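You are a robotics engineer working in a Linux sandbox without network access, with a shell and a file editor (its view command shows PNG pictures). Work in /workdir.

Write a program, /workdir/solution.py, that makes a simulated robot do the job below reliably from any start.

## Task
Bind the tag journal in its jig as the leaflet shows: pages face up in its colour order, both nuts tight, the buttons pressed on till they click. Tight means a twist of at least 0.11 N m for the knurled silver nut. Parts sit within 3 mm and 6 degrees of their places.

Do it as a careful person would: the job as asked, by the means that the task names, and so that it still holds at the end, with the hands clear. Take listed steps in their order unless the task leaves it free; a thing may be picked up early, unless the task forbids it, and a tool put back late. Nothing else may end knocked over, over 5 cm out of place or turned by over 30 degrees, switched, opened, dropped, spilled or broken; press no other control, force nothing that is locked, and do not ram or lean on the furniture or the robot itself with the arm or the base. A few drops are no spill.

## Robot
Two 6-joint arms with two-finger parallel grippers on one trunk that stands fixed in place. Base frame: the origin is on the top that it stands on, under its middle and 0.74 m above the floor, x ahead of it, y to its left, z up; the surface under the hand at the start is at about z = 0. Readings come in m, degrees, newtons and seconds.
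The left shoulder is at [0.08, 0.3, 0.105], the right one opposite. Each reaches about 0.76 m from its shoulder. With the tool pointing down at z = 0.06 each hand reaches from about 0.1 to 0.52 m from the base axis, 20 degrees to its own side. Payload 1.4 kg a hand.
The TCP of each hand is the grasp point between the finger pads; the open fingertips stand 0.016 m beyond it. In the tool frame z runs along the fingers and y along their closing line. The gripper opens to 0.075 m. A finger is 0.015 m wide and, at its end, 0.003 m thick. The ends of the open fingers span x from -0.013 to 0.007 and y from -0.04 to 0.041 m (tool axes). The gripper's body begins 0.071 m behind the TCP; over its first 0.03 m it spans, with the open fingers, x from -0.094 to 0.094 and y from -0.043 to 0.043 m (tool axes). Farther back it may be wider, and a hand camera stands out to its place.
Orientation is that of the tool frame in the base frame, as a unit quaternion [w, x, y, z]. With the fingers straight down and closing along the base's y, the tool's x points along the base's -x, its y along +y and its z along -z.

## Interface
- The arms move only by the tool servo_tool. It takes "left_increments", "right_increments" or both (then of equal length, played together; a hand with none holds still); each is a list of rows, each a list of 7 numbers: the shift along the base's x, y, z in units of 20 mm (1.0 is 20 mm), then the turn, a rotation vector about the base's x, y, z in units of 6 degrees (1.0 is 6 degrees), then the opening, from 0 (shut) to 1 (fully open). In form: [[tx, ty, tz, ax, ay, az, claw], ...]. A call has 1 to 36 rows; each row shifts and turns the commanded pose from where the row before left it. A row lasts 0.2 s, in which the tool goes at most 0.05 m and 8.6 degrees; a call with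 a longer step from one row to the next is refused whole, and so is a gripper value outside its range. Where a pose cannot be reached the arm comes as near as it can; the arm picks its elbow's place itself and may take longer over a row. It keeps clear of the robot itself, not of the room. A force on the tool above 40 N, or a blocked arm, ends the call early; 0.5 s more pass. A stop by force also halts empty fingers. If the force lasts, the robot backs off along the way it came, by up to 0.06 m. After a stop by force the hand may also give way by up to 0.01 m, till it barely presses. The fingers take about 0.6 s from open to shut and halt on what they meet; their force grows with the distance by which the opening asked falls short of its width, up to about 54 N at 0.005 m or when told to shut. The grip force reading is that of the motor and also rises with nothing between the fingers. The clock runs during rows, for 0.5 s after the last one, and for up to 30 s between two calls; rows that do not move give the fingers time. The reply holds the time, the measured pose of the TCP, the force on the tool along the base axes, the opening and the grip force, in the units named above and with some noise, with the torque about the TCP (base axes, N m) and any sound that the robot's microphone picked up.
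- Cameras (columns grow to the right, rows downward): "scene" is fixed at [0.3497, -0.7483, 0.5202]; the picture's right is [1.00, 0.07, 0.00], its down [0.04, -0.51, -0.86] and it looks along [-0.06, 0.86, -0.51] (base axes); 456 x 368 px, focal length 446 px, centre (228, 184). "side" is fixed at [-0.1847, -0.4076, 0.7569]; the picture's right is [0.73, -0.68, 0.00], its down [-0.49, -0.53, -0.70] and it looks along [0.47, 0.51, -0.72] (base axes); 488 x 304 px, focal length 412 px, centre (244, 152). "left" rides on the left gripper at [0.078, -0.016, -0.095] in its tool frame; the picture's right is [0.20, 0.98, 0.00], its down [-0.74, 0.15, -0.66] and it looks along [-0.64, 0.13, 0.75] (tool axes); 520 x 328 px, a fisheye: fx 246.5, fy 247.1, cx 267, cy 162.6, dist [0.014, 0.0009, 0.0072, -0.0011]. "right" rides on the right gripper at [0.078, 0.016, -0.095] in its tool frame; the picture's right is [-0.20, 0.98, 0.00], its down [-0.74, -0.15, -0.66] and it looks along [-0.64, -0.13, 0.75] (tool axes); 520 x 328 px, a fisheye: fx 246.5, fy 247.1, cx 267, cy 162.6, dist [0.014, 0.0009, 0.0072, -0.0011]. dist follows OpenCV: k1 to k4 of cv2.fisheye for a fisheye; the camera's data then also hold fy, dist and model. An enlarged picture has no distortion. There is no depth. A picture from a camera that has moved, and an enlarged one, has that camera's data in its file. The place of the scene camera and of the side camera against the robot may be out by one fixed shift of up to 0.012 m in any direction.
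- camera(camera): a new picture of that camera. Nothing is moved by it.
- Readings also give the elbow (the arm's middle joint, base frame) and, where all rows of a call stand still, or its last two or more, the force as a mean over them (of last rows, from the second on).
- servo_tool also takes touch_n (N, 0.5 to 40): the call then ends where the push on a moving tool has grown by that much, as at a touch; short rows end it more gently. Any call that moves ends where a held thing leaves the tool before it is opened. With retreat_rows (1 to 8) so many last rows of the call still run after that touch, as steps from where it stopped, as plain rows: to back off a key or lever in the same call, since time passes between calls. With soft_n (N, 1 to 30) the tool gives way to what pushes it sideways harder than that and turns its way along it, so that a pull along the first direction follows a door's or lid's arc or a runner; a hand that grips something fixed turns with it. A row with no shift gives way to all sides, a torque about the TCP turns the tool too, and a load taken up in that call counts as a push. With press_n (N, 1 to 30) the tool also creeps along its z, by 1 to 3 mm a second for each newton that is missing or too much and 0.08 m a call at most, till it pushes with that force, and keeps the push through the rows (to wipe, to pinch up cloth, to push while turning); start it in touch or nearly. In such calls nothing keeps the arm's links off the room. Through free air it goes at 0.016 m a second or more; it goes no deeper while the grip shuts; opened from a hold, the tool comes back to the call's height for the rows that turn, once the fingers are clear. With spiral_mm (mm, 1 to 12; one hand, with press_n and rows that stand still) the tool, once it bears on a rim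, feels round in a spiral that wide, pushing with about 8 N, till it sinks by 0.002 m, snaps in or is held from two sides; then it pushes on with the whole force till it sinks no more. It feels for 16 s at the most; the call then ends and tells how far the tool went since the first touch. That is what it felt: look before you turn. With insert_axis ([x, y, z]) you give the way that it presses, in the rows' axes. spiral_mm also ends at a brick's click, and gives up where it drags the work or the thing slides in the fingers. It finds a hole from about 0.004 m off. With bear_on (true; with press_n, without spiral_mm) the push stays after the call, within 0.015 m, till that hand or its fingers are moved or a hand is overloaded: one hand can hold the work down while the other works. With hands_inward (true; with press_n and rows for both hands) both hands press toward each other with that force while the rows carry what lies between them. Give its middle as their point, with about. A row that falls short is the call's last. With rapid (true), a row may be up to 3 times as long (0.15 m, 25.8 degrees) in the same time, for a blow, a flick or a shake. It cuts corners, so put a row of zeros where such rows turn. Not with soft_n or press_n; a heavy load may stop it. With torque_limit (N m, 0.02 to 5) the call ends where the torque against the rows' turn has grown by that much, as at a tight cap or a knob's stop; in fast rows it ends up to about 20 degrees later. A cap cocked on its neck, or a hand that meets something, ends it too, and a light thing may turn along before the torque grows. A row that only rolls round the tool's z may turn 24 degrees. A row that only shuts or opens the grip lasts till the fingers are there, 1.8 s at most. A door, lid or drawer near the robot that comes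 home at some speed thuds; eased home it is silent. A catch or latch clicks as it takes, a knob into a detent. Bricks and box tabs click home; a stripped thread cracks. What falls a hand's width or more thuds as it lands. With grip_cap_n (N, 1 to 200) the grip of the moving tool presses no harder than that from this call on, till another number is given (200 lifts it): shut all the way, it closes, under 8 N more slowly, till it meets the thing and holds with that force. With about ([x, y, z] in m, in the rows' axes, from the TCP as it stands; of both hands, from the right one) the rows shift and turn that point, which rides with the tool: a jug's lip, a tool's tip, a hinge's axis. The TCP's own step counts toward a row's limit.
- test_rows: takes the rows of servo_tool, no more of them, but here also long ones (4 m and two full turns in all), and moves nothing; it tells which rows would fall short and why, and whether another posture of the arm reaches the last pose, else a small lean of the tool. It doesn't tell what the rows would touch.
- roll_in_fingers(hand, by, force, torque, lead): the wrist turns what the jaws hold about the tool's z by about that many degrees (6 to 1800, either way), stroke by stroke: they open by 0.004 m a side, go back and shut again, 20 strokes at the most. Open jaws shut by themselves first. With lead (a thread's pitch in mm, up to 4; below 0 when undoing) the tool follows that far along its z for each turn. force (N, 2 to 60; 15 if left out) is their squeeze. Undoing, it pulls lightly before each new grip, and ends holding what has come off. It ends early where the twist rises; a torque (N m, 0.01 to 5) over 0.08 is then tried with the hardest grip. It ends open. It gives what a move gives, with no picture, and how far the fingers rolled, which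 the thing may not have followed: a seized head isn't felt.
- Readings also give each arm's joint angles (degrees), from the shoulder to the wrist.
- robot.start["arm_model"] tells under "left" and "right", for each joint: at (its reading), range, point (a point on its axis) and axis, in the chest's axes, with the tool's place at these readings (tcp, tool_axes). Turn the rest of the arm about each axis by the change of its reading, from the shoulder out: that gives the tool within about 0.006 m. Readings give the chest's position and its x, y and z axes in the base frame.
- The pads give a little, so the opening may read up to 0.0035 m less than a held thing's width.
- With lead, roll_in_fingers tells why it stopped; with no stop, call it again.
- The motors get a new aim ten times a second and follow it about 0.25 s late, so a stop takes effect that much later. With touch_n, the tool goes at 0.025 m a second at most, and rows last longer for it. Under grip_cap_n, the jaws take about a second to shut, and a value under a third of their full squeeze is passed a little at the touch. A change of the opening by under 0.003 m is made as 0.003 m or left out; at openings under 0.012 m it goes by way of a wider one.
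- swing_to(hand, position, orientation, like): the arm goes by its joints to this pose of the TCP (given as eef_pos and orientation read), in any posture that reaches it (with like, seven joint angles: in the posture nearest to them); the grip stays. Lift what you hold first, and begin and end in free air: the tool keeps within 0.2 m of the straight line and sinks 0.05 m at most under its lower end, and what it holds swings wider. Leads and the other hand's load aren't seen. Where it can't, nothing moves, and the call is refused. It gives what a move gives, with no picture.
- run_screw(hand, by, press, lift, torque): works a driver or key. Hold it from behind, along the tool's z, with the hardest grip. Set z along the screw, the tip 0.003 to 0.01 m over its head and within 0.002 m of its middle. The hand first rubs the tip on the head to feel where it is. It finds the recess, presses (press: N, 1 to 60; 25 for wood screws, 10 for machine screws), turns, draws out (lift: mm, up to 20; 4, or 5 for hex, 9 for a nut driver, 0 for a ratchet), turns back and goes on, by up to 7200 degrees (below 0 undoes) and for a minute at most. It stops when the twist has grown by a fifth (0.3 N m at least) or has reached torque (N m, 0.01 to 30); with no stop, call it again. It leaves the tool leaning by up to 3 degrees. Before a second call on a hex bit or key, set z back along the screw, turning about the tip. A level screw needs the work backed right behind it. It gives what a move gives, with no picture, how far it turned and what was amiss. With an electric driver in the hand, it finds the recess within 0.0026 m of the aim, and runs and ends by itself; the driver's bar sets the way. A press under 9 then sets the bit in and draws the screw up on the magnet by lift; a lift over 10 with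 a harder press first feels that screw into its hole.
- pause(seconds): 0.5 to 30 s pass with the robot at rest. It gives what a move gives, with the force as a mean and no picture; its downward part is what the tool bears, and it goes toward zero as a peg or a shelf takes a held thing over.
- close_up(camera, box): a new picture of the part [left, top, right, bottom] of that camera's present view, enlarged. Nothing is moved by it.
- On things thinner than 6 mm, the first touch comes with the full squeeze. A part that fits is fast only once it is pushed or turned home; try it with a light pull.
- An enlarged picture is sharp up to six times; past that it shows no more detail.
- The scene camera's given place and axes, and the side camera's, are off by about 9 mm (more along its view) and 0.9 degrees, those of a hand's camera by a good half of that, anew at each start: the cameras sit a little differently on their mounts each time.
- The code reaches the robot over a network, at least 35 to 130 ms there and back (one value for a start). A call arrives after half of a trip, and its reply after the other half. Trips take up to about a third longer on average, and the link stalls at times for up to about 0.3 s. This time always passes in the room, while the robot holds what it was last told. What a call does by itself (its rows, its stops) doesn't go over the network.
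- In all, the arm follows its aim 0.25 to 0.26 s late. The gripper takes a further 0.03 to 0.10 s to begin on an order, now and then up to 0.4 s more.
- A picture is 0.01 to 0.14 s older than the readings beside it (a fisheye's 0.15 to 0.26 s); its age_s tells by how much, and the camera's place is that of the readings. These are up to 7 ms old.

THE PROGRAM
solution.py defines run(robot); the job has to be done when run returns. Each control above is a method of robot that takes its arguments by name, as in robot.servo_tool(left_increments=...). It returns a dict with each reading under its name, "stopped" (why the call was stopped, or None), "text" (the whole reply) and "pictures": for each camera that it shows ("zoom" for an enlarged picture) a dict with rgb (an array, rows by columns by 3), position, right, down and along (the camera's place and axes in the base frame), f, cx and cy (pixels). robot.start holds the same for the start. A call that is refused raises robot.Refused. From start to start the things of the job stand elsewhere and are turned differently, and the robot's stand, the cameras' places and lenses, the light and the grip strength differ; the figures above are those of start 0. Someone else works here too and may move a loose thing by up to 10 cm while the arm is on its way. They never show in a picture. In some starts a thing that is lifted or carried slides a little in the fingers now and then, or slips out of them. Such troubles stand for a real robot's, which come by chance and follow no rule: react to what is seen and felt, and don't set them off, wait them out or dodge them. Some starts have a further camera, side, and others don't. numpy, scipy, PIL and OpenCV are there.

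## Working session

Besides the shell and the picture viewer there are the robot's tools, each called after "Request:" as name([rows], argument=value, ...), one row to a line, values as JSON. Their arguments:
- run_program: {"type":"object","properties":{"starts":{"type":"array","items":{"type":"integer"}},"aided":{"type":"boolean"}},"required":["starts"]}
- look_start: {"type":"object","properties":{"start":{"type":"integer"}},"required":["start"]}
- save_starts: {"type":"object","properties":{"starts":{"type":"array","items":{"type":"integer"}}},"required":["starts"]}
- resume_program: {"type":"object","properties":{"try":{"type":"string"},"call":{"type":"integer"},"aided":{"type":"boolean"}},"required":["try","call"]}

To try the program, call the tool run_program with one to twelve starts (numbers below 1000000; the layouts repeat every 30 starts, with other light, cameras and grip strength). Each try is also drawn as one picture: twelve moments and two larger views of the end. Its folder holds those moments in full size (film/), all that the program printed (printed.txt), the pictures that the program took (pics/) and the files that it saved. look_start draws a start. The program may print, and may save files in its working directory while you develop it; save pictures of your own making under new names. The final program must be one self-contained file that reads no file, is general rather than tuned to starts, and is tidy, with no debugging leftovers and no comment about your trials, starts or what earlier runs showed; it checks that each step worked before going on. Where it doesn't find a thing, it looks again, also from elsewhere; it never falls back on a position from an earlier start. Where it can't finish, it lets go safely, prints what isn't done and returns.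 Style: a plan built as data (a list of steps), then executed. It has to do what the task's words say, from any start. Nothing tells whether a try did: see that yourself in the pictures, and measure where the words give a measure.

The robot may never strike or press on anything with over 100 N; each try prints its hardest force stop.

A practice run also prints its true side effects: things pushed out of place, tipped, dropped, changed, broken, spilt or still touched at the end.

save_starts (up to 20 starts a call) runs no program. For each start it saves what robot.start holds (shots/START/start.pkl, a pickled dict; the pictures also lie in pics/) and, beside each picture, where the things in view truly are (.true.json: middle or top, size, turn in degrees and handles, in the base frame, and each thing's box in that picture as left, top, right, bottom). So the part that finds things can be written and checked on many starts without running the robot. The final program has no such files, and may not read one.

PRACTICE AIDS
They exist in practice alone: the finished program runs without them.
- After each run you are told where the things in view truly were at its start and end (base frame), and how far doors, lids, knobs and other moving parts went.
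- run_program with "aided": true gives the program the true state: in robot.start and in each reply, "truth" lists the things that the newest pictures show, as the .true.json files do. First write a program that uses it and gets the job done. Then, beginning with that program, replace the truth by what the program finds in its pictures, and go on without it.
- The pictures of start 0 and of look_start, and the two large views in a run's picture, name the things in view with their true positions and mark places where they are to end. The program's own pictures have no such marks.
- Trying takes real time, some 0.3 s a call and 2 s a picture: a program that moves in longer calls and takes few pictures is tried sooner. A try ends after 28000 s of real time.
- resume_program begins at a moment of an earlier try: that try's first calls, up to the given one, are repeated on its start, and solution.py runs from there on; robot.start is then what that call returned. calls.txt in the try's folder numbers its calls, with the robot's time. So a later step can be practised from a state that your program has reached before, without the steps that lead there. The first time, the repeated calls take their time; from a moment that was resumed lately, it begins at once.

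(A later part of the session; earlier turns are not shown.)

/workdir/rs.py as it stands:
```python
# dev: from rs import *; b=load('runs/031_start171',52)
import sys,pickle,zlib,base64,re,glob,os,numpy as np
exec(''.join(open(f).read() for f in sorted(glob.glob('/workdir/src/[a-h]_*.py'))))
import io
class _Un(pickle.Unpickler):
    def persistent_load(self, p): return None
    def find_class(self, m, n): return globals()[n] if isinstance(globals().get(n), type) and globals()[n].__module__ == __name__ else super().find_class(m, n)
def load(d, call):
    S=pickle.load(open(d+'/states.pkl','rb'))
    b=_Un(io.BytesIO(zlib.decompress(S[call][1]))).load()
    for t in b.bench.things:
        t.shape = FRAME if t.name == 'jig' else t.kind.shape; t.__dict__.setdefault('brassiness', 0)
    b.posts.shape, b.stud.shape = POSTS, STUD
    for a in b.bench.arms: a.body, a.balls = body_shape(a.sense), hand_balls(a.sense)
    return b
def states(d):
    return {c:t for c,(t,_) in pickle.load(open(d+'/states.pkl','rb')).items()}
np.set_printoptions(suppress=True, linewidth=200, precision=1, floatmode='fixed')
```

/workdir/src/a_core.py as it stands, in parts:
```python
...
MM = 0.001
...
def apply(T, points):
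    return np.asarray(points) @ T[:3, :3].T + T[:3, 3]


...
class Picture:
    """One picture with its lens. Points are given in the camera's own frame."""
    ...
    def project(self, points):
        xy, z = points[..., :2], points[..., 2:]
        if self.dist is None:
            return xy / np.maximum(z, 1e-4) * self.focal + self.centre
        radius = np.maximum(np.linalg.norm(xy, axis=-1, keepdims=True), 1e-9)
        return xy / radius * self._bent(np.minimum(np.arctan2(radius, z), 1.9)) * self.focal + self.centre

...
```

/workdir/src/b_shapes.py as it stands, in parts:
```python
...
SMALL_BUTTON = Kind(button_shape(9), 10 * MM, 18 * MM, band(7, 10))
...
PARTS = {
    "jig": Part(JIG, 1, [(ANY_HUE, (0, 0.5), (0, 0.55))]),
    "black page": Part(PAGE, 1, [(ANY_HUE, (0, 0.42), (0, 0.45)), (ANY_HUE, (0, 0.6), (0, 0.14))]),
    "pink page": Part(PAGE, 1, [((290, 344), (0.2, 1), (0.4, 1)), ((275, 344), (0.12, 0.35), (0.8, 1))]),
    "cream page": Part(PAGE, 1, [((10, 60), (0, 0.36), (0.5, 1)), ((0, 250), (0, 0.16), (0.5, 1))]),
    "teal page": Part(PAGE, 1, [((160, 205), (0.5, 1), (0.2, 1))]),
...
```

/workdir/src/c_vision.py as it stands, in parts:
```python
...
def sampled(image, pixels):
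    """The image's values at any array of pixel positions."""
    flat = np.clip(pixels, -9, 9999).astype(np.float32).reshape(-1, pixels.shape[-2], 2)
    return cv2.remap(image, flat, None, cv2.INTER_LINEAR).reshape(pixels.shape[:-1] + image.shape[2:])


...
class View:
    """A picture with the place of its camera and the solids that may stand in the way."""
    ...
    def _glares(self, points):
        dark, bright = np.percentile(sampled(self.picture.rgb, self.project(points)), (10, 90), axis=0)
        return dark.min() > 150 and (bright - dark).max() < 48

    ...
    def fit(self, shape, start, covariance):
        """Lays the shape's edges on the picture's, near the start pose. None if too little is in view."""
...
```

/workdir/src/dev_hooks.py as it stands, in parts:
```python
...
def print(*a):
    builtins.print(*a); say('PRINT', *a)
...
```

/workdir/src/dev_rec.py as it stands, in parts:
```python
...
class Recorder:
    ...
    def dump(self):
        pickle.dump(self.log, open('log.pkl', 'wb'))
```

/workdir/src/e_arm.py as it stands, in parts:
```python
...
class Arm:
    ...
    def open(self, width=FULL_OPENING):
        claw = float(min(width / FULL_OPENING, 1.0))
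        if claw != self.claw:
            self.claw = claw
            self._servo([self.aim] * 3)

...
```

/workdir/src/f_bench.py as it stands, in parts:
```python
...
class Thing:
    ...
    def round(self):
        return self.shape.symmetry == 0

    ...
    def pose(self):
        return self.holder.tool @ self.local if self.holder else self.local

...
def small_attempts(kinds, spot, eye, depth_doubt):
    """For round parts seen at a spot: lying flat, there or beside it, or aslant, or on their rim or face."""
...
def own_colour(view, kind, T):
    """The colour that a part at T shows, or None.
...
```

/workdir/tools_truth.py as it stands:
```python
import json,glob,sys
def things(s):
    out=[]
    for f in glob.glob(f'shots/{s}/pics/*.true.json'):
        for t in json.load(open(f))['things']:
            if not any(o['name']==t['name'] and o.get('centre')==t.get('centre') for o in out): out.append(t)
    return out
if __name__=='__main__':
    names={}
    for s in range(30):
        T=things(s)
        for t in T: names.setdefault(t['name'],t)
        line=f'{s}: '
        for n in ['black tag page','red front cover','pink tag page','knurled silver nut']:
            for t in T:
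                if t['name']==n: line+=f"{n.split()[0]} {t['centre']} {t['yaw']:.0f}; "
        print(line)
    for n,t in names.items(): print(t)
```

View /workdir/pics/m.png

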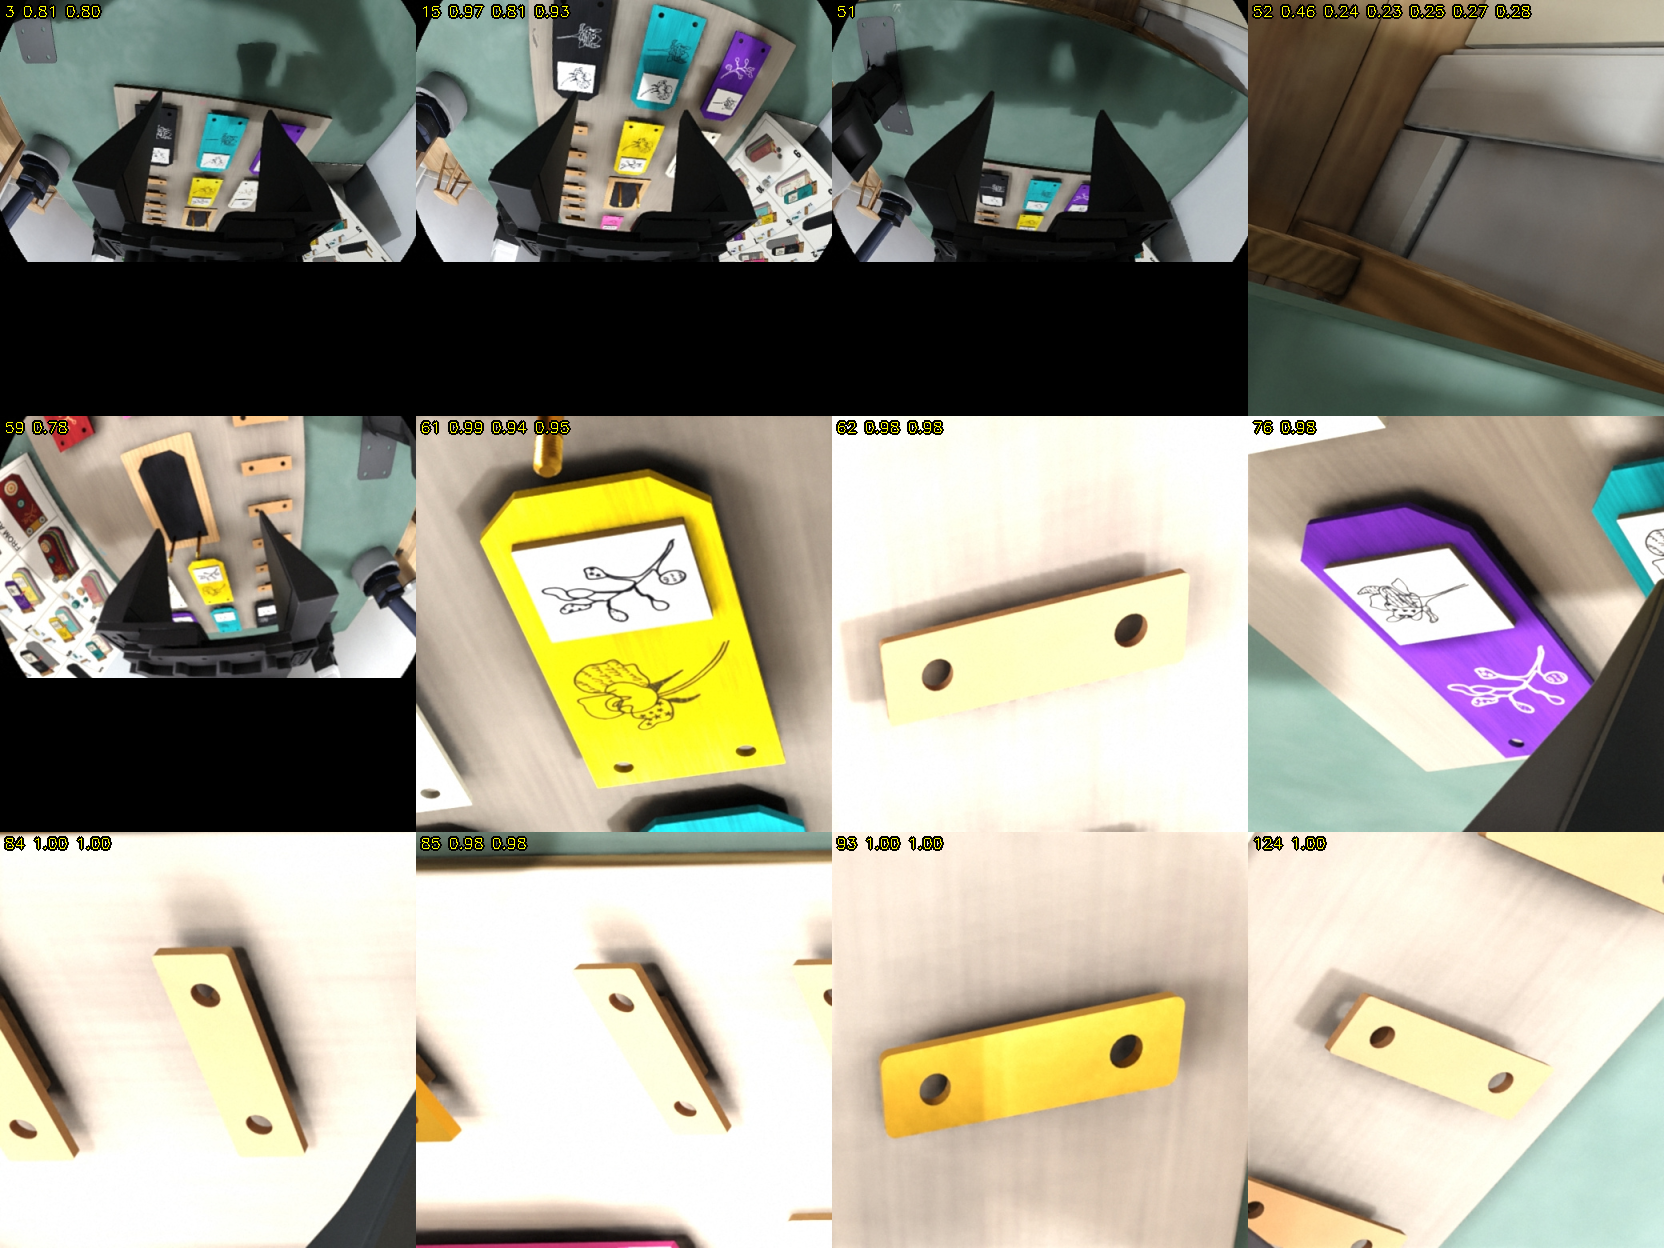

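```bash
cd /workdir && python - <<'E'
from lib import *
for t in true_things(1):
    if 'button' in t['name'] or 'nut' in t['name']: print(t['name'], np.round(t['centre'],3), t.get('tilt'))
E
grep -h "identify teal button" runs/029_start91/trace.txt runs/027_start*1/trace.txt | cut -c1-200; grep -n "STEP press\|WAY nut" runs/031_start151/trace.txt | cut -c1-200; awk '/identify None/' runs/031_start151/trace.txt | grep -E "\[(0\.[89][0-9]*|1\.0)" | sed -n 1,60p | cut -c1-120
```

```text
knurled silver nut [ 0.25 -0.57  0.01] 0
knurled silver nut [ 0.18 -0.56  0.01] 90
[66]   identify teal button [ 504.3 -471.2    6.5] [0.88, 0.88, 0.87] 
[41]   identify teal button [ 454.7 -227.4    6.5] [0.85, 0.85, 0.83] 
870:[632]  WAY nut [ 169.9 -556.3   15.6] [-56.7   5.1   1.5] right cost 89 z [ 36.5  -3.3 -43.7] x [ 0.8 -0.1] op 34 ('REST', array([150.0,   0.0,   0.0]))
874:[637]  WAY nut [ 169.7 -560.2    8.3] [-56.8   4.9   0.1] right cost 100 z [ 30.1  -2.6 -48.3] x [ 0.8 -0.1] op 34 ('REST', array([150.0,   0.0,   0.0]))
893:[657]  WAY nut [149.1  -3.1   5.6] [ 0.0  0.0 57.0] right cost 4 z [ -0.0  -0.0 -57.0] x [-0.6 -0.8] op 34 
1071:[777]  WAY nut [ 245.2 -574.8   12.5] [-0.8 -1.3 57.0] right cost 6 z [  0.8   1.3 -57.0] x [0.5 0.9] op 34 
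1300:[934] STEP press on the teal button
[19]   identify None [338.2  18.4   7.5] [0.88] 
[20]   identify None [429.4 171.2  11.5] [0.88] 
[52]   identify None [389.5 453.9   6.5] [0.85, 0.83, 0.8] 
[61]   identify None [334.0   5.6  14.0] [0.99] 
[62]   identify None [ 233.7 -240.8   13.5] [0.98, 0.98] 
[76]   identify None [440.4 149.5  12.8] [0.98] 
[80]   identify None [380.2  83.8   6.5] [1.0, 0.87, 0.57] 
[84]   identify None [ 234.6 -246.4   13.5] [1.0, 1.0] 
[85]   identify None [ 234.5 -303.5   12.6] [0.98, 0.98] 
[93]   identify None [ 229.7 -379.2   14.4] [1.0, 1.0] 
[124]   identify None [ 230.9 -187.2   14.9] [1.0] 
[200]   identify None [320.7 450.4   7.0] [0.86, 0.85, 0.72] 
[201]   identify None [316.7 470.4   7.0] [0.85, 0.79, 0.69] 
[205]   identify None [ 65.7 438.3   7.0] [0.86, 0.69, 0.65] 
[953]   identify None [267.4  54.7   7.0] [0.91, 0.56, 0.46] 
[954]   identify None [267.4 122.7   7.0] [0.8, 0.77, 0.59] 
[973]   identify None [232.1 125.8   7.0] [0.81, 0.78, 0.56] 
[976]   identify None [395.1 452.1   7.0] [0.84, 0.76, 0.72] 
[1010]   identify None [421.5 120.6   7.0] [0.8, 0.79, 0.68] 
[1046]   identify None [313.0 471.6   7.0] [0.83, 0.72, 0.63] 
[1051]   identify None [ 65.3 439.3   7.0] [0.89, 0.67, 0.62] 
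[1054]   identify None [205.3 505.3   7.0] [0.84, 0.72, 0.69] 
[1070]   identify None [ 246.5 -134.3    7.0] [0.8, 0.76, 0.49] 
[1072]   identify None [322.5 -94.3   7.0] [0.8, 0.72, 0.68] 
[1106]   identify None [ 496.3 -478.1    7.0] [0.81, 0.78, 0.73] 
```

View /workdir/runs/031_start151/film.png

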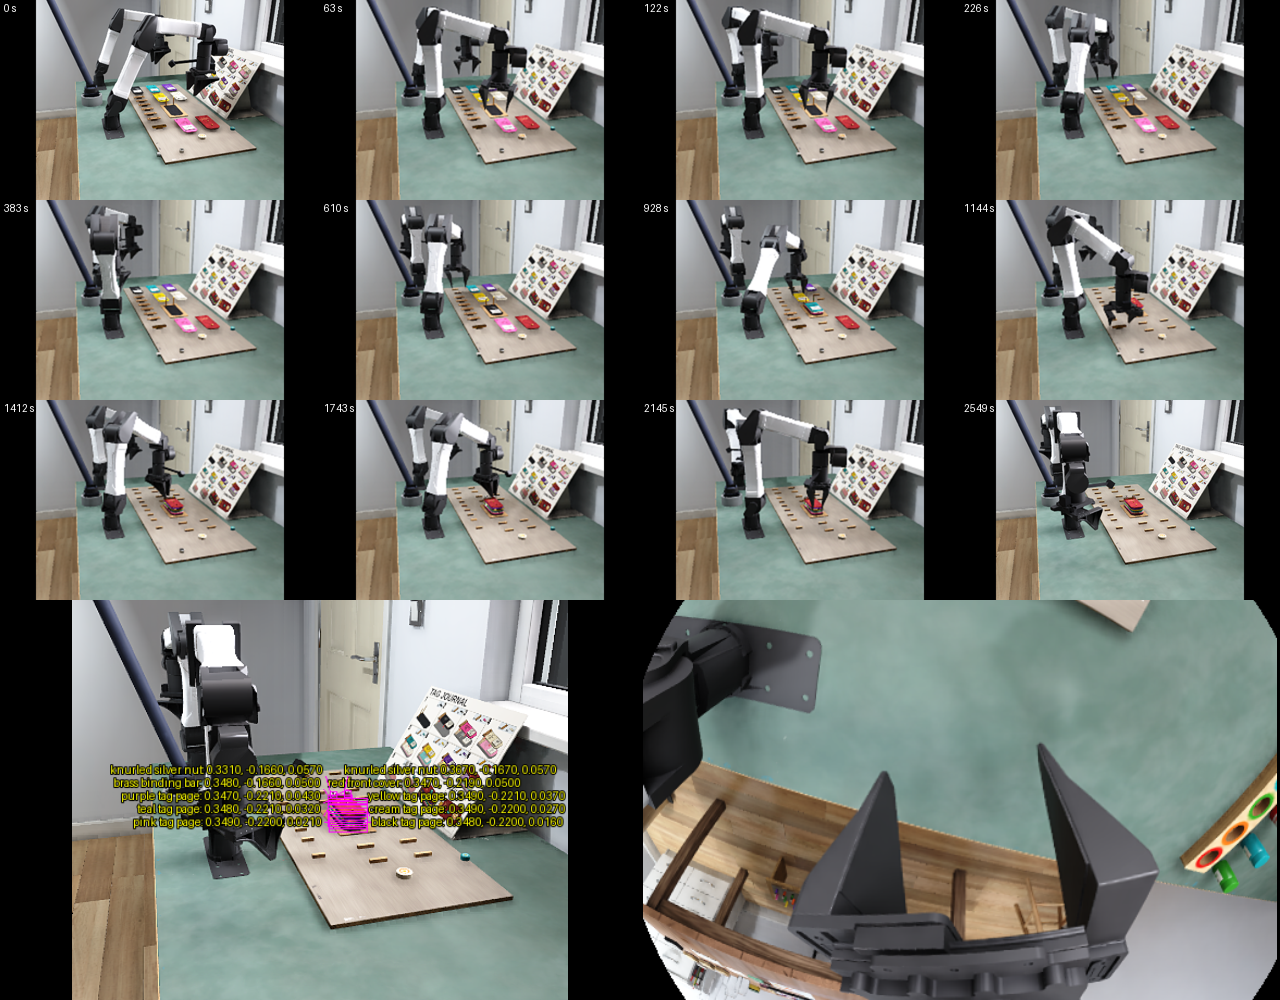

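```bash
cd /workdir && awk '/identify None/' runs/031_start151/trace.txt | grep -E "\[ ?(49|50|51)[0-9]\.[0-9] -4[5-8]" | cut -c1-120; ./show.py 031:151 $(awk '/identify None/' runs/031_start151/trace.txt | grep -E "\[ ?(49|50|51)[0-9]\.[0-9] -4[5-8]" | sed 's/^\[\([0-9]*\)\].*/\1/') -c 3 -best; sed -n 1,176p src/b_shapes.py
```

```text
[113]   identify None [ 505.2 -469.6    6.5] [0.77, 0.76, 0.76] 
[1106]   identify None [ 496.3 -478.1    7.0] [0.81, 0.78, 0.73] 
[1109]   identify None [ 505.1 -473.6    7.0] [0.79, 0.78, 0.77] 


# ---------------------------------------------------------------- shapes of the kit's parts

def box_outline(back, front, half_width):
    return [(front, -half_width), (front, half_width), (back, half_width), (back, -half_width)]


def block(xs, ys, zs):
    return list(itertools.product(xs, ys, zs))


def ring(x, y, radius, count=24):
    angles = np.arange(count) * 2 * np.pi / count
    return np.c_[x + radius * np.cos(angles), y + radius * np.sin(angles)]


def line_edges(a, b, drop=0.0, sure=True, spacing=2.5):
    """Edge samples from a to b (mm). A row: point, direction, height of the wall below, surely seen."""
    a, b = np.array(a, float), np.array(b, float)
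    length = np.linalg.norm(b - a)
    end = min(1.5 / length, 0.25)
    parts = np.linspace(end, 1 - end, max(3, int(length / spacing)))
    return np.array([[*(a + (b - a) * t) * MM, *unit(b - a), drop * MM, sure] for t in parts])


def ring_edges(x, y, z, radius, drop=0.0, sure=True, sense=1):
    return np.array([[u * MM, v * MM, z * MM, sense * (y - v) / radius, sense * (u - x) / radius, 0, drop * MM, sure]
                     for u, v in ring(x, y, radius, int(10 + 3 * radius))])


class Shape:
    """Convex solids and the edges that they show. Built in mm, used in m.

    Symmetry is the number of turns about z that look alike (0: round). A shape with a decal, given as
    points on it, is known by that, or by its outline where the decal does not show.
    """

    def __init__(self, symmetry, decal=None):
        self.symmetry, self.decal = symmetry, decal
        self.samples = np.zeros((0, 8))
        self.corners = np.zeros((0, 3))
        self.hulls, self.rods = [], []

    def edged(self, samples):
        self.samples = np.vstack([self.samples, samples])
        return self

    def solid(self, corners):
        corners = np.array(corners, float) * MM
        self.corners = np.vstack([self.corners, corners])
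        self.hulls.append(np.unique(ConvexHull(corners).equations.round(7), axis=0))
        return self

    def slab(self, outline, low, high, foot=True):
        for a, b in zip(outline, outline[1:] + outline[:1]):
            self.edged(line_edges((*a, high), (*b, high), high - low))
            if foot:
                self.edged(line_edges((*a, low), (*b, low), low - high, sure=False, spacing=5))
        return self.solid([(x, y, z) for x, y in outline for z in (low, high)])

    def rod(self, x, y, radius, low, high, sure=True):
        self.rods.append((x, y, radius, low, high, sure))
        return self.solid([(u, v, z) for u, v in ring(x, y, radius, 16) for z in (low, high)])

    def pierced(self, thickness):
        for y in (-POST_Y, POST_Y):
            self.edged(ring_edges(0, y, thickness, HOLE_RADIUS, thickness, sense=-1))
        return self

    @property
    def middle(self):
        return (self.corners.min(0) + self.corners.max(0)) / 2

    def sidelong(self, eye):
        """Whether this is a round shape that shows the eye little but its side, and so its whole outline."""
        width, _, height = np.ptp(self.corners, axis=0)
        return self.symmetry == 0 and abs(unit(eye)[2]) < min(0.45, 0.65 * height / width)

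    def edges(self, eye, glaring):
        """The samples that can be seen from the eye, with the outlines of round solids."""
        samples = [self.samples]
        for x, y, radius, low, high, sure in self.rods:
            aside = unit(np.cross(EZ, eye / MM - (x, y, 0)) + 1e-9)[:2] * radius
            samples.append(line_edges((*((x, y) + aside), low), (*((x, y) + aside), high), 0, sure, 1.5))
            samples.append(line_edges((*((x, y) - aside), high), (*((x, y) - aside), low), 0, sure, 1.5))
        samples = np.vstack(samples)
        if self.sidelong(eye):
            samples[:, 7] = np.where(np.abs(samples[:, 5]) > 0.5, 2, 0.5)
        elif self.decal is not None and eye[2] < 0:
            samples[:, 7] = 1
        elif glaring:
            samples[:, 7] = 1 - samples[:, 7]
        return samples[~self.hides(samples[:, :3], eye, -0.15 * MM)]

    def hides(self, points, eye, margin):
        """Which points have one of the solids, grown by the margin, between them and the eye."""
        hidden = np.zeros(len(points), bool)
        for planes in self.hulls:
            outside = points @ planes[:, :3].T + planes[:, 3] - margin
            rate = (eye - points) @ planes[:, :3].T + 1e-12
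            crossing = -outside / rate
            enters = np.where(rate < 0, crossing, 0).max(1)
            hidden |= np.maximum(enters, 0) < np.where(rate > 0, crossing, 1).min(1).clip(max=1)
        return hidden

    def distance(self, points):
        """How far the points lie outside the solids, at the least."""
        return np.min([(points @ planes[:, :3].T + planes[:, 3]).max(-1) for planes in self.hulls], axis=0)


# Flat parts have their origin under the middle between the holes, with x away from the tag's tip.
POST_Y, POST_RADIUS, THREAD_FOOT, POST_HEIGHT, HOLE_RADIUS = 18, 2.5, 40, 50, 2.9
STUD_X, STUD_HEIGHT = {"teal button": -56, "cream button": -92.8}, 6
STRIP = box_outline(-8, 8, 28)


def tag_outline(margin=0.0):
    half = [(9 + margin, 28 + margin), (-104 - 0.4 * margin, 28 + margin), (-116 - margin, 16 + 0.4 * margin)]
    return half + [(x, -y) for x, y in half[::-1]]


def tag_shape(thickness):
    return Shape(1).slab(tag_outline(), 0, thickness).pierced(thickness)


def frame_shape():
    """The jig's frame, with its origin on the back cover that lies in it."""
    return Shape(1).slab(box_outline(-130, 23, 42), -3, 0)


def with_posts(shape):
    for y in (-POST_Y, POST_Y):
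        shape.rod(0, y, POST_RADIUS, 1, POST_HEIGHT - 2).edged(ring_edges(0, y, POST_HEIGHT, 1.3))
    return shape


def stud_shape():
    shape = Shape(0).rod(0, 0, 2, 0, 4.8, sure=False).edged(ring_edges(0, 0, 0, 2, sure=False))
    return shape.edged(ring_edges(0, 0, 4.8, 2)).edged(ring_edges(0, 0, STUD_HEIGHT, 1))


def nut_shape():
    shape = Shape(0).rod(0, 0, 7.95, 0.5, 10.5, sure=False)
    for face, rim in ((0, 0.5), (11, 10.5)):
        shape.edged(ring_edges(0, 0, face, 7.45)).edged(ring_edges(0, 0, rim, 7.95, sure=False))
        shape.edged(ring_edges(0, 0, face, 2.78, sense=-1))
    return shape.solid([(x, y, z) for x, y in ring(0, 0, 7.45, 16) for z in (0, 11)])


def button_shape(radius):
    face, decal = radius - 1, radius - 1.2
    shape = Shape(0, np.vstack([band(share * decal, 10) for share in (0.1, 0.35, 0.6)]))
    shape.rod(0, 0, radius, 0.5, 8.9, sure=False).edged(ring_edges(0, 0, 10, 0.24 * decal))
    for z, size in ((0.5, radius), (8.9, radius), (10, face)):
        shape.edged(ring_edges(0, 0, z, size, sure=False))
    for x, y in ring(0, 0, 0.6 * decal, 12):
        shape.edged(ring_edges(x, y, 10, 0.14 * decal)[::2])
    shape.edged(ring_edges(0, 0, 0, radius - 0.5)).edged(ring_edges(0, 0, 0, 2.4, sense=-1))
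    return shape.solid([(x, y, z) for x, y in ring(0, 0, face, 16) for z in (0, 10)])


def fingers_shape(opening):
    """Both fingers in the tool frame; the samples are their outline as the hand's camera sees it."""
    shape = Shape(1)
    for sense in (-1, 1):
        def at(x, out, z):
            return x, sense * (opening / MM / 2 + out), z
        knee = [at(7, 0.5, -11.4), at(7, 7.7, -11.4), at(-28.9, 0.9, -11.4), at(-28.9, 3, -11.4)]
        shape.solid(knee + [at(x, out, 16) for x in (7, -4.8) for out in (0, 2.8)])
        shape.solid(knee + [at(7, 6, -75), at(7, 35, -75), at(-85, 2.9, -75), at(-85, 20, -75)])
        outline = [at(7.2, 19.1, -39.3), knee[1], at(7, 2.8, 16), at(7, 0.1, 16), at(-4.8, 0, 16), at(-37.8, 1.2, -21.5)]
        for a, b in zip(outline[::sense], outline[::sense][1:]):
            shape.edged(line_edges(a, b, spacing=2))
    return shape.solid(block((-94, 12), (-60, 60), (-71, -140)))
```

View /workdir/pics/m.png

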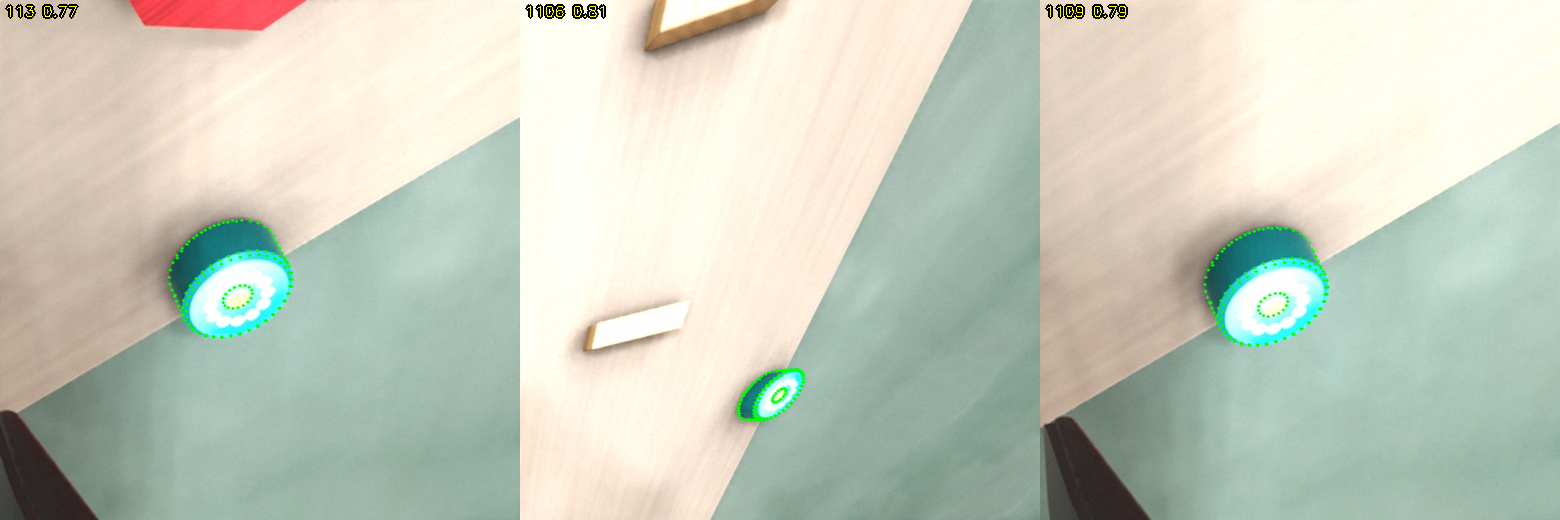

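```bash
cd /workdir && cat lib.py | head -60; cat > off51.py <<'E'
from rs import *
def picture(e):
    k,p=next(iter(e[2]['pictures'].items())); q=dict(p); q['rgb']=cv2.imdecode(np.frombuffer(p['png'],np.uint8),1)[...,::-1].copy(); return Picture(q)
if __name__=='__main__':
  L=pickle.load(open('runs/031_start151/log.pkl','rb'))
  for i in (113,1106,1109):
    e=L[i]; v=View(picture(e),e[2]['camera'],[]); spot=apply(e[2]['guess'],SMALL_BUTTON.shape.middle)
    for n,(guesses,cov) in enumerate(small_attempts([SMALL_BUTTON],spot,v.eye,.08)):
        S=sorted([s for k,T in guesses if (s:=v.fit(k.shape,T,cov))],key=lambda s:-s.quality)
        for s in S[:2]:
            d,b=np.percentile(sampled(v.picture.rgb, v.project(apply(s.pose,SMALL_BUTTON.shape.decal))), (10, 90), axis=0)
            print(i,n,'q%.2f'%s.quality,s.pose[:3,3]/MM,s.pose[:3,2]*57,'glare',v._glares(apply(s.pose,SMALL_BUTTON.shape.decal)),d,b,own_colour(v,SMALL_BUTTON,s.pose))
E
python off51.py
```

```text
# offline access to the solution's parts
import glob
from dev import *
from tools_truth import things as true_things
for f in sorted(glob.glob('/workdir/src/[a-h]_*.py')): exec(compile(open(f).read(), f, 'exec'))
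def start_of(s): return pickle.load(open(f'/workdir/shots/{s}/start.pkl','rb'))
def chains(s):
    st=start_of(s); return {k:Chain(st['arm_model'][k],np.array(st['chest position'])) for k in('left','right')}
import io, zlib
class _Un(pickle.Unpickler):
    def persistent_load(self, p): return None
    def find_class(self, m, n): return globals()[n] if n in ('Binder','Bench','Arm','Thing','Shape','Belief','Geometry','Chain','Picture','Hands','Scout','Planner') else super().find_class(m, n)
def state(run, call=None):
    d = run if os.path.isdir(str(run)) else glob.glob(f'/workdir/runs/{int(run):03d}_*')[0]
    S = pickle.load(open(d + '/states.pkl', 'rb')); return _Un(io.BytesIO(zlib.decompress(S[call or max(S)][1]))).load()
def view_of(b, entry):
    arm = b.bench.arms[entry[1]['camera'] == 'right']; p = Picture(pic(entry))
    arm.geometry.follow(p.read @ inverse(arm.geometry.drawn_mount)); return View(p, arm.geometry.camera, [])
def ortho(v, x0, x1, y0, y1, z, k=2):
    X, Y = np.meshgrid(np.arange(x0, x1, 1 / k), np.arange(y1, y0, -1 / k)); im = sampled(v.picture.rgb, v.project(np.dstack([X, Y, X * 0 + z]) * MM)).copy()
    for x in range(x0, x1, 20):
        for y in range(y1, y0, -20): cv2.circle(im, (int((x - x0) * k), int((y1 - y) * k)), 1, (0, 0, 255), -1)
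    return im
113 0 q0.71 [ 500.7 -470.6    8.4] [ 0.7  0.6 57.0] glare False [151.5 253.0 205.1] [255.0 255.0 255.0] [173.0 254.0 254.0]
113 0 q0.69 [ 500.5 -470.5    8.6] [ 0.6 -0.3 57.0] glare False [147.0 253.0 205.1] [255.0 255.0 255.0] [174.5 254.0 254.0]
113 1 q0.71 [ 500.5 -470.4    8.6] [ 0.6 -0.5 57.0] glare False [147.9 253.0 205.1] [255.0 255.0 255.0] [174.5 254.0 254.0]
113 1 q0.71 [ 500.7 -470.6    8.4] [ 0.6  0.7 57.0] glare False [151.5 253.0 205.1] [255.0 255.0 255.0] [173.0 254.0 254.0]
113 2 q0.73 [ 500.8 -470.5    8.4] [ 0.2  0.1 57.0] glare False [149.8 253.0 205.1] [255.0 255.0 255.0] [173.5 254.0 254.0]
113 2 q0.73 [ 500.5 -470.2    8.8] [-0.1 -1.3 57.0] glare False [149.6 253.0 204.1] [255.0 255.0 255.0] [172.5 254.5 254.0]
113 3 q0.77 [ 502.0 -470.6   16.5] [  0.3  -0.1 -57.0] glare False [ 22.0 113.2 117.1] [239.6 254.0 254.0] None
113 3 q0.74 [ 500.1 -470.1   18.9] [ -3.8  -2.9 -56.8] glare False [ 22.0 109.1 113.1] [208.2 253.0 254.9] None
1106 0 q0.61 [ 499.9 -475.0    9.2] [ 0.9  1.0 57.0] glare False [145.1 245.1 183.2] [254.0 255.0 254.9] [146.5 253.0 253.0]
1106 0 q0.55 [ 500.0 -475.0    9.1] [ 0.7  0.5 57.0] glare False [146.5 245.1 182.3] [254.0 255.0 255.0] [143.0 253.0 253.0]
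1106 1 q0.61 [ 500.0 -475.1    9.1] [ 0.9  1.2 57.0] glare False [144.2 246.0 183.1] [254.0 255.0 254.9] [147.0 253.0 253.0]
1106 1 q0.61 [ 500.1 -475.0    9.0] [ 0.7  1.0 57.0] glare False [145.1 245.1 183.2] [254.0 255.0 254.9] [146.5 253.5 253.0]
1106 2 q0.60 [ 499.8 -474.9    9.3] [ 0.4  0.3 57.0] glare False [143.5 246.0 183.2] [254.0 255.0 254.9] [147.0 253.0 253.0]
1106 2 q0.59 [ 499.8 -475.0    9.4] [ 0.4  1.2 57.0] glare False [145.3 245.1 183.0] [254.0 255.0 254.9] [148.0 253.0 253.0]
1106 3 q0.80 [ 502.8 -475.3   15.6] [  0.8  -0.9 -57.0] glare False [ 24.1 122.0 125.1] [187.1 254.0 254.9] None
1106 3 q0.79 [ 500.0 -474.3   18.8] [ -2.8  -6.2 -56.6] glare False [ 23.0 121.0 124.0] [170.0 253.9 253.0] None
1109 0 q0.61 [ 500.5 -474.8    9.4] [ 0.7  0.6 57.0] glare False [172.3 254.0 221.1] [255.0 255.0 255.0] [193.0 254.0 254.5]
1109 0 q0.60 [ 500.7 -474.7    9.2] [ 0.4 -0.4 57.0] glare False [169.1 254.0 221.1] [255.0 255.0 255.0] [193.0 254.0 254.0]
1109 1 q0.61 [ 500.4 -474.8    9.4] [ 0.8  0.8 57.0] glare False [172.3 254.0 221.1] [255.0 255.0 255.0] [193.0 254.0 254.0]
1109 1 q0.61 [ 500.5 -474.8    9.3] [ 0.7  0.7 57.0] glare False [172.3 254.0 221.1] [255.0 255.0 255.0] [193.0 254.0 254.0]
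1109 2 q0.66 [ 500.2 -474.9    9.7] [ 0.9  1.2 57.0] glare False [168.0 253.1 221.0] [255.0 255.0 255.0] [192.5 255.0 255.0]
1109 2 q0.66 [ 500.4 -474.9    9.5] [ 0.5  1.0 57.0] glare False [168.9 253.1 221.1] [255.0 255.0 255.0] [193.0 255.0 255.0]
1109 3 q0.78 [ 501.9 -474.9   17.3] [  0.1  -0.2 -57.0] glare False [ 22.0 115.0 120.0] [249.9 255.0 255.0] None
1109 3 q0.78 [ 499.8 -474.4   20.0] [ -4.4  -2.0 -56.8] glare False [ 22.0 113.0 118.0] [216.8 255.0 255.0] None
```

```bash
cd /workdir && cat > off52.py <<'E'
# both weightings on all pictures in which a button was identified
from off51 import *
rows=[]
for d in sorted(glob.glob('runs/02[789]_*')+glob.glob('runs/03*_*')):
    if not os.path.exists(d+'/trace.txt'): continue
    hits=[(int(m[1]),m[2]) for m in re.finditer(r'^\[(\d+)\]\s+identify (teal button|cream button)',open(d+'/trace.txt').read(),re.M)]
    if d.endswith('031_start151'): hits+=[(i,'teal button') for i in (113,1106,1109)]
    if not hits: continue
    L=pickle.load(open(d+'/log.pkl','rb'))
    for i,n in hits:
        if 'camera' in L[i][2]: rows.append((d,i,n,L[i]))
pickle.dump(rows,open('/tmp/buttons.pkl','wb')); print(len(rows))
E
python off52.py; cat > off53.py <<'E'
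from off51 import *
out=[]
for d,i,n,e in pickle.load(open('/tmp/buttons.pkl','rb')):
    k=PARTS[n].kind; v=View(picture(e),e[2]['camera'],[]); spot=apply(e[2]['guess'],k.shape.middle); res=[]
    for mode in (False,True):
        v._glares=lambda p:mode; best=None
        for guesses,cov in small_attempts([k],spot,v.eye,.03)[:3]:
            for _,T in guesses:
                s=v.fit(k.shape,T,cov)
                if s and (not best or s.quality>best.quality): best=s
            if best and best.quality>.76: break
        res.append(best)
    s=max(res,key=lambda s:s.quality); dk,br=np.percentile(sampled(v.picture.rgb, v.project(apply(s.pose,k.shape.decal))), (10, 90), axis=0)
    out.append((n,dk.max(),f'{d[5:]} {i} {n} decal {res[0].quality:.2f} outline {res[1].quality:.2f} {dk.astype(int)} {br.astype(int)}'))
for n,_,t in sorted(out):
    if _>200: print(t)
E
python off53.py
```

```text
126
028_start76 79 cream button decal 0.99 outline 0.83 [208 137  43] [227 222 216]
027_start56 40 cream button decal 0.94 outline 0.91 [211 118  16] [240 225 201]
030_start150 42 cream button decal 0.98 outline 0.95 [214 129  51] [249 228 209]
027_start51 784 cream button decal 1.00 outline 0.90 [216 151  81] [247 245 244]
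028_start74 42 cream button decal 1.00 outline 0.99 [218 134  67] [245 224 205]
030_start145 70 cream button decal 0.34 outline 0.55 [218 130  40] [255 240 211]
028_start70 84 cream button decal 0.99 outline 0.84 [220 157  60] [236 228 232]
027_start39 69 cream button decal 0.99 outline 0.97 [222 144  30] [254 248 234]
030_start105 40 cream button decal 0.88 outline 0.94 [222 191 140] [228 223 223]
030_start147 63 cream button decal 0.99 outline 0.96 [228 167 113] [242 235 236]
028_start70 244 cream button decal 1.00 outline 0.81 [229 159  54] [248 238 241]
028_start72 69 cream button decal 1.00 outline 0.93 [232 134  16] [254 239 225]
028_start80 65 cream button decal 0.99 outline 0.95 [232 194 136] [244 240 237]
029_start107 60 cream button decal 0.47 outline 0.96 [231 233 233] [234 235 239]
029_start101 66 cream button decal 0.99 outline 0.91 [234 169  79] [245 230 226]
027_start34 45 cream button decal 0.99 outline 0.88 [235 210 155] [242 235 231]
027_start51 52 cream button decal 0.97 outline 0.59 [237 188 137] [252 255 255]
029_start97 37 cream button decal 0.99 outline 0.85 [237 152  49] [253 242 224]
031_start140 57 cream button decal 0.18 outline 0.90 [240 234 230] [243 235 232]
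028_start71 54 cream button decal 0.98 outline 0.86 [241 129  24] [255 249 219]
027_start49 53 cream button decal 1.00 outline 0.94 [243 133  26] [255 254 229]
028_start79 50 cream button decal 0.99 outline 0.91 [243 125  19] [255 247 217]
030_start139 50 cream button decal 1.00 outline 0.87 [243 144  38] [255 247 227]
030_start140 59 cream button decal 0.17 outline 0.90 [243 236 231] [245 238 234]
028_start67 40 cream button decal 1.00 outline 0.84 [244 218 166] [251 248 245]
027_start32 55 cream button decal 0.92 outline 0.82 [245 177  77] [254 241 238]
029_start100 58 cream button decal 0.99 outline 0.86 [245 161  54] [253 248 244]
028_start73 43 cream button decal 1.00 outline 0.97 [247 150  54] [255 252 230]
027_start33 70 cream button decal 0.99 outline 0.81 [248 196 109] [254 254 254]
028_start61 67 cream button decal 0.97 outline 0.91 [249 177  92] [255 241 225]
028_start66 41 cream button decal 0.84 outline 0.69 [249 168  48] [255 254 248]
029_start91 62 cream button decal 0.99 outline 0.86 [252 176  76] [255 255 253]
029_start96 45 cream button decal 0.93 outline 0.78 [252 180  60] [255 255 250]
030_start149 59 cream button decal 1.00 outline 0.95 [252 238 184] [255 255 255]
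027_start53 64 cream button decal 1.00 outline 0.92 [253 242 193] [255 255 254]
029_start95 46 cream button decal 1.00 outline 0.90 [253 212 132] [255 255 254]
029_start98 45 cream button decal 1.00 outline 0.88 [253 183 114] [255 255 255]
031_start144 43 cream button decal 1.00 outline 0.92 [253 167  57] [255 255 255]
031_start151 108 cream button decal 0.99 outline 0.82 [253 168  37] [255 255 255]
031_start152 52 cream button decal 0.95 outline 0.90 [253 185 124] [255 255 243]
031_start154 48 cream button decal 0.17 outline 0.93 [253 253 252] [255 255 255]
031_start157 42 cream button decal 0.99 outline 0.84 [253 217 157] [255 255 255]
031_start159 76 cream button decal 0.99 outline 0.95 [253 152  35] [255 255 231]
031_start163 41 cream button decal 0.88 outline 0.91 [253 241 194] [255 254 250]
031_start166 64 cream button decal 0.93 outline 0.85 [253 208 151] [255 255 255]
031_start171 52 cream button decal 0.96 outline 0.56 [253 189  92] [255 255 255]
027_start37 41 cream button decal 0.95 outline 0.83 [253 145  38] [255 255 246]
027_start58 70 cream button decal 0.98 outline 0.90 [253 189 118] [255 255 255]
029_start103 43 cream button decal 1.00 outline 0.74 [253 228 126] [255 255 255]
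030_start134 40 cream button decal 1.00 outline 0.85 [253 159  27] [255 255 238]
027_start47 54 cream button decal 0.99 outline 0.93 [254 199 126] [255 255 255]
028_start77 67 cream button decal 1.00 outline 0.73 [254 241 197] [255 255 255]
029_start102 55 cream button decal 0.99 outline 0.77 [254 253 189] [255 255 255]
029_start106 54 cream button decal 0.99 outline 0.91 [254 207 117] [255 255 255]
030_start102 61 cream button decal 0.99 outline 0.90 [254 232 168] [255 255 255]
030_start138 44 cream button decal 0.99 outline 0.96 [254 230 190] [255 255 255]
030_start142 44 cream button decal 1.00 outline 0.93 [254 228 162] [255 255 255]
030_start144 46 cream button decal 1.00 outline 0.79 [254 174  62] [255 255 255]
031_start153 71 cream button decal 1.00 outline 0.92 [254 222 163] [255 247 241]
031_start178 60 cream button decal 0.99 outline 0.93 [254 193 122] [255 255 255]
027_start47 57 teal button decal 0.87 outline 0.94 [102 203 116] [255 255 255]
029_start103 771 teal button decal 0.93 outline 0.98 [ 28 209  58] [255 255 255]
027_start33 78 teal button decal 0.94 outline 0.97 [ 75 210 100] [243 248 249]
029_start105 37 teal button decal 0.40 outline 0.98 [201 209 210] [217 214 214]
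031_start159 39 teal button decal 0.91 outline 0.95 [ 95 210 105] [255 248 241]
031_start153 76 teal button decal 0.88 outline 0.99 [ 62 210 105] [254 246 241]
031_start154 71 teal button decal 0.96 outline 0.99 [ 82 214 111] [253 254 254]
030_start142 65 teal button decal 0.93 outline 0.99 [159 217 131] [255 255 249]
029_start100 57 teal button decal 0.85 outline 0.94 [173 218 170] [237 235 235]
028_start66 40 teal button decal 0.93 outline 0.98 [163 219 172] [234 231 228]
029_start106 57 teal button decal 0.91 outline 0.96 [ 53 221 102] [255 255 255]
030_start147 801 teal button decal 0.96 outline 1.00 [118 221 153] [255 255 254]
030_start134 39 teal button decal 0.93 outline 0.94 [ 74 224 140] [250 240 233]
030_start105 41 teal button decal 0.38 outline 0.99 [216 224 225] [230 228 229]
027_start53 69 teal button decal 0.89 outline 0.95 [117 227 142] [246 255 255]
030_start140 60 teal button decal 0.86 outline 0.99 [151 230 178] [247 241 237]
028_start79 38 teal button decal 0.81 outline 0.99 [199 234 165] [255 254 254]
031_start140 58 teal button decal 0.88 outline 0.99 [168 237 192] [252 245 241]
031_start163 43 teal button decal 0.68 outline 0.99 [212 237 219] [245 242 239]
029_start107 55 teal button decal 0.76 outline 0.99 [201 237 238] [238 240 244]
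028_start80 64 teal button decal 0.87 outline 0.97 [194 240 191] [251 255 255]
027_start32 63 teal button decal 0.85 outline 0.96 [138 242 166] [255 255 255]
028_start61 71 teal button decal 0.86 outline 1.00 [114 243 133] [255 255 255]
029_start96 44 teal button decal 0.91 outline 0.99 [174 244 179] [255 255 254]
029_start91 66 teal button decal 0.88 outline 0.99 [128 245 158] [255 255 254]
031_start151 1106 teal button decal 0.62 outline 0.96 [146 246 184] [254 255 255]
028_start70 88 teal button decal 0.78 outline 1.00 [186 247 240] [242 249 254]
027_start51 41 teal button decal 0.84 outline 0.98 [177 252 219] [255 255 255]
029_start101 63 teal button decal 0.30 outline 1.00 [253 252 246] [255 254 250]
031_start151 1109 teal button decal 0.66 outline 0.98 [174 253 222] [255 255 255]
031_start151 113 teal button decal 0.73 outline 0.99 [152 253 205] [255 255 255]
027_start58 67 teal button decal 0.80 outline 1.00 [196 254 196] [255 255 255]
029_start103 44 teal button decal 0.48 outline 0.94 [254 254 254] [255 255 255]
030_start139 41 teal button decal 0.14 outline 0.99 [254 254 253] [255 255 255]
031_start171 42 teal button decal 0.34 outline 0.94 [249 253 254] [251 255 255]
```

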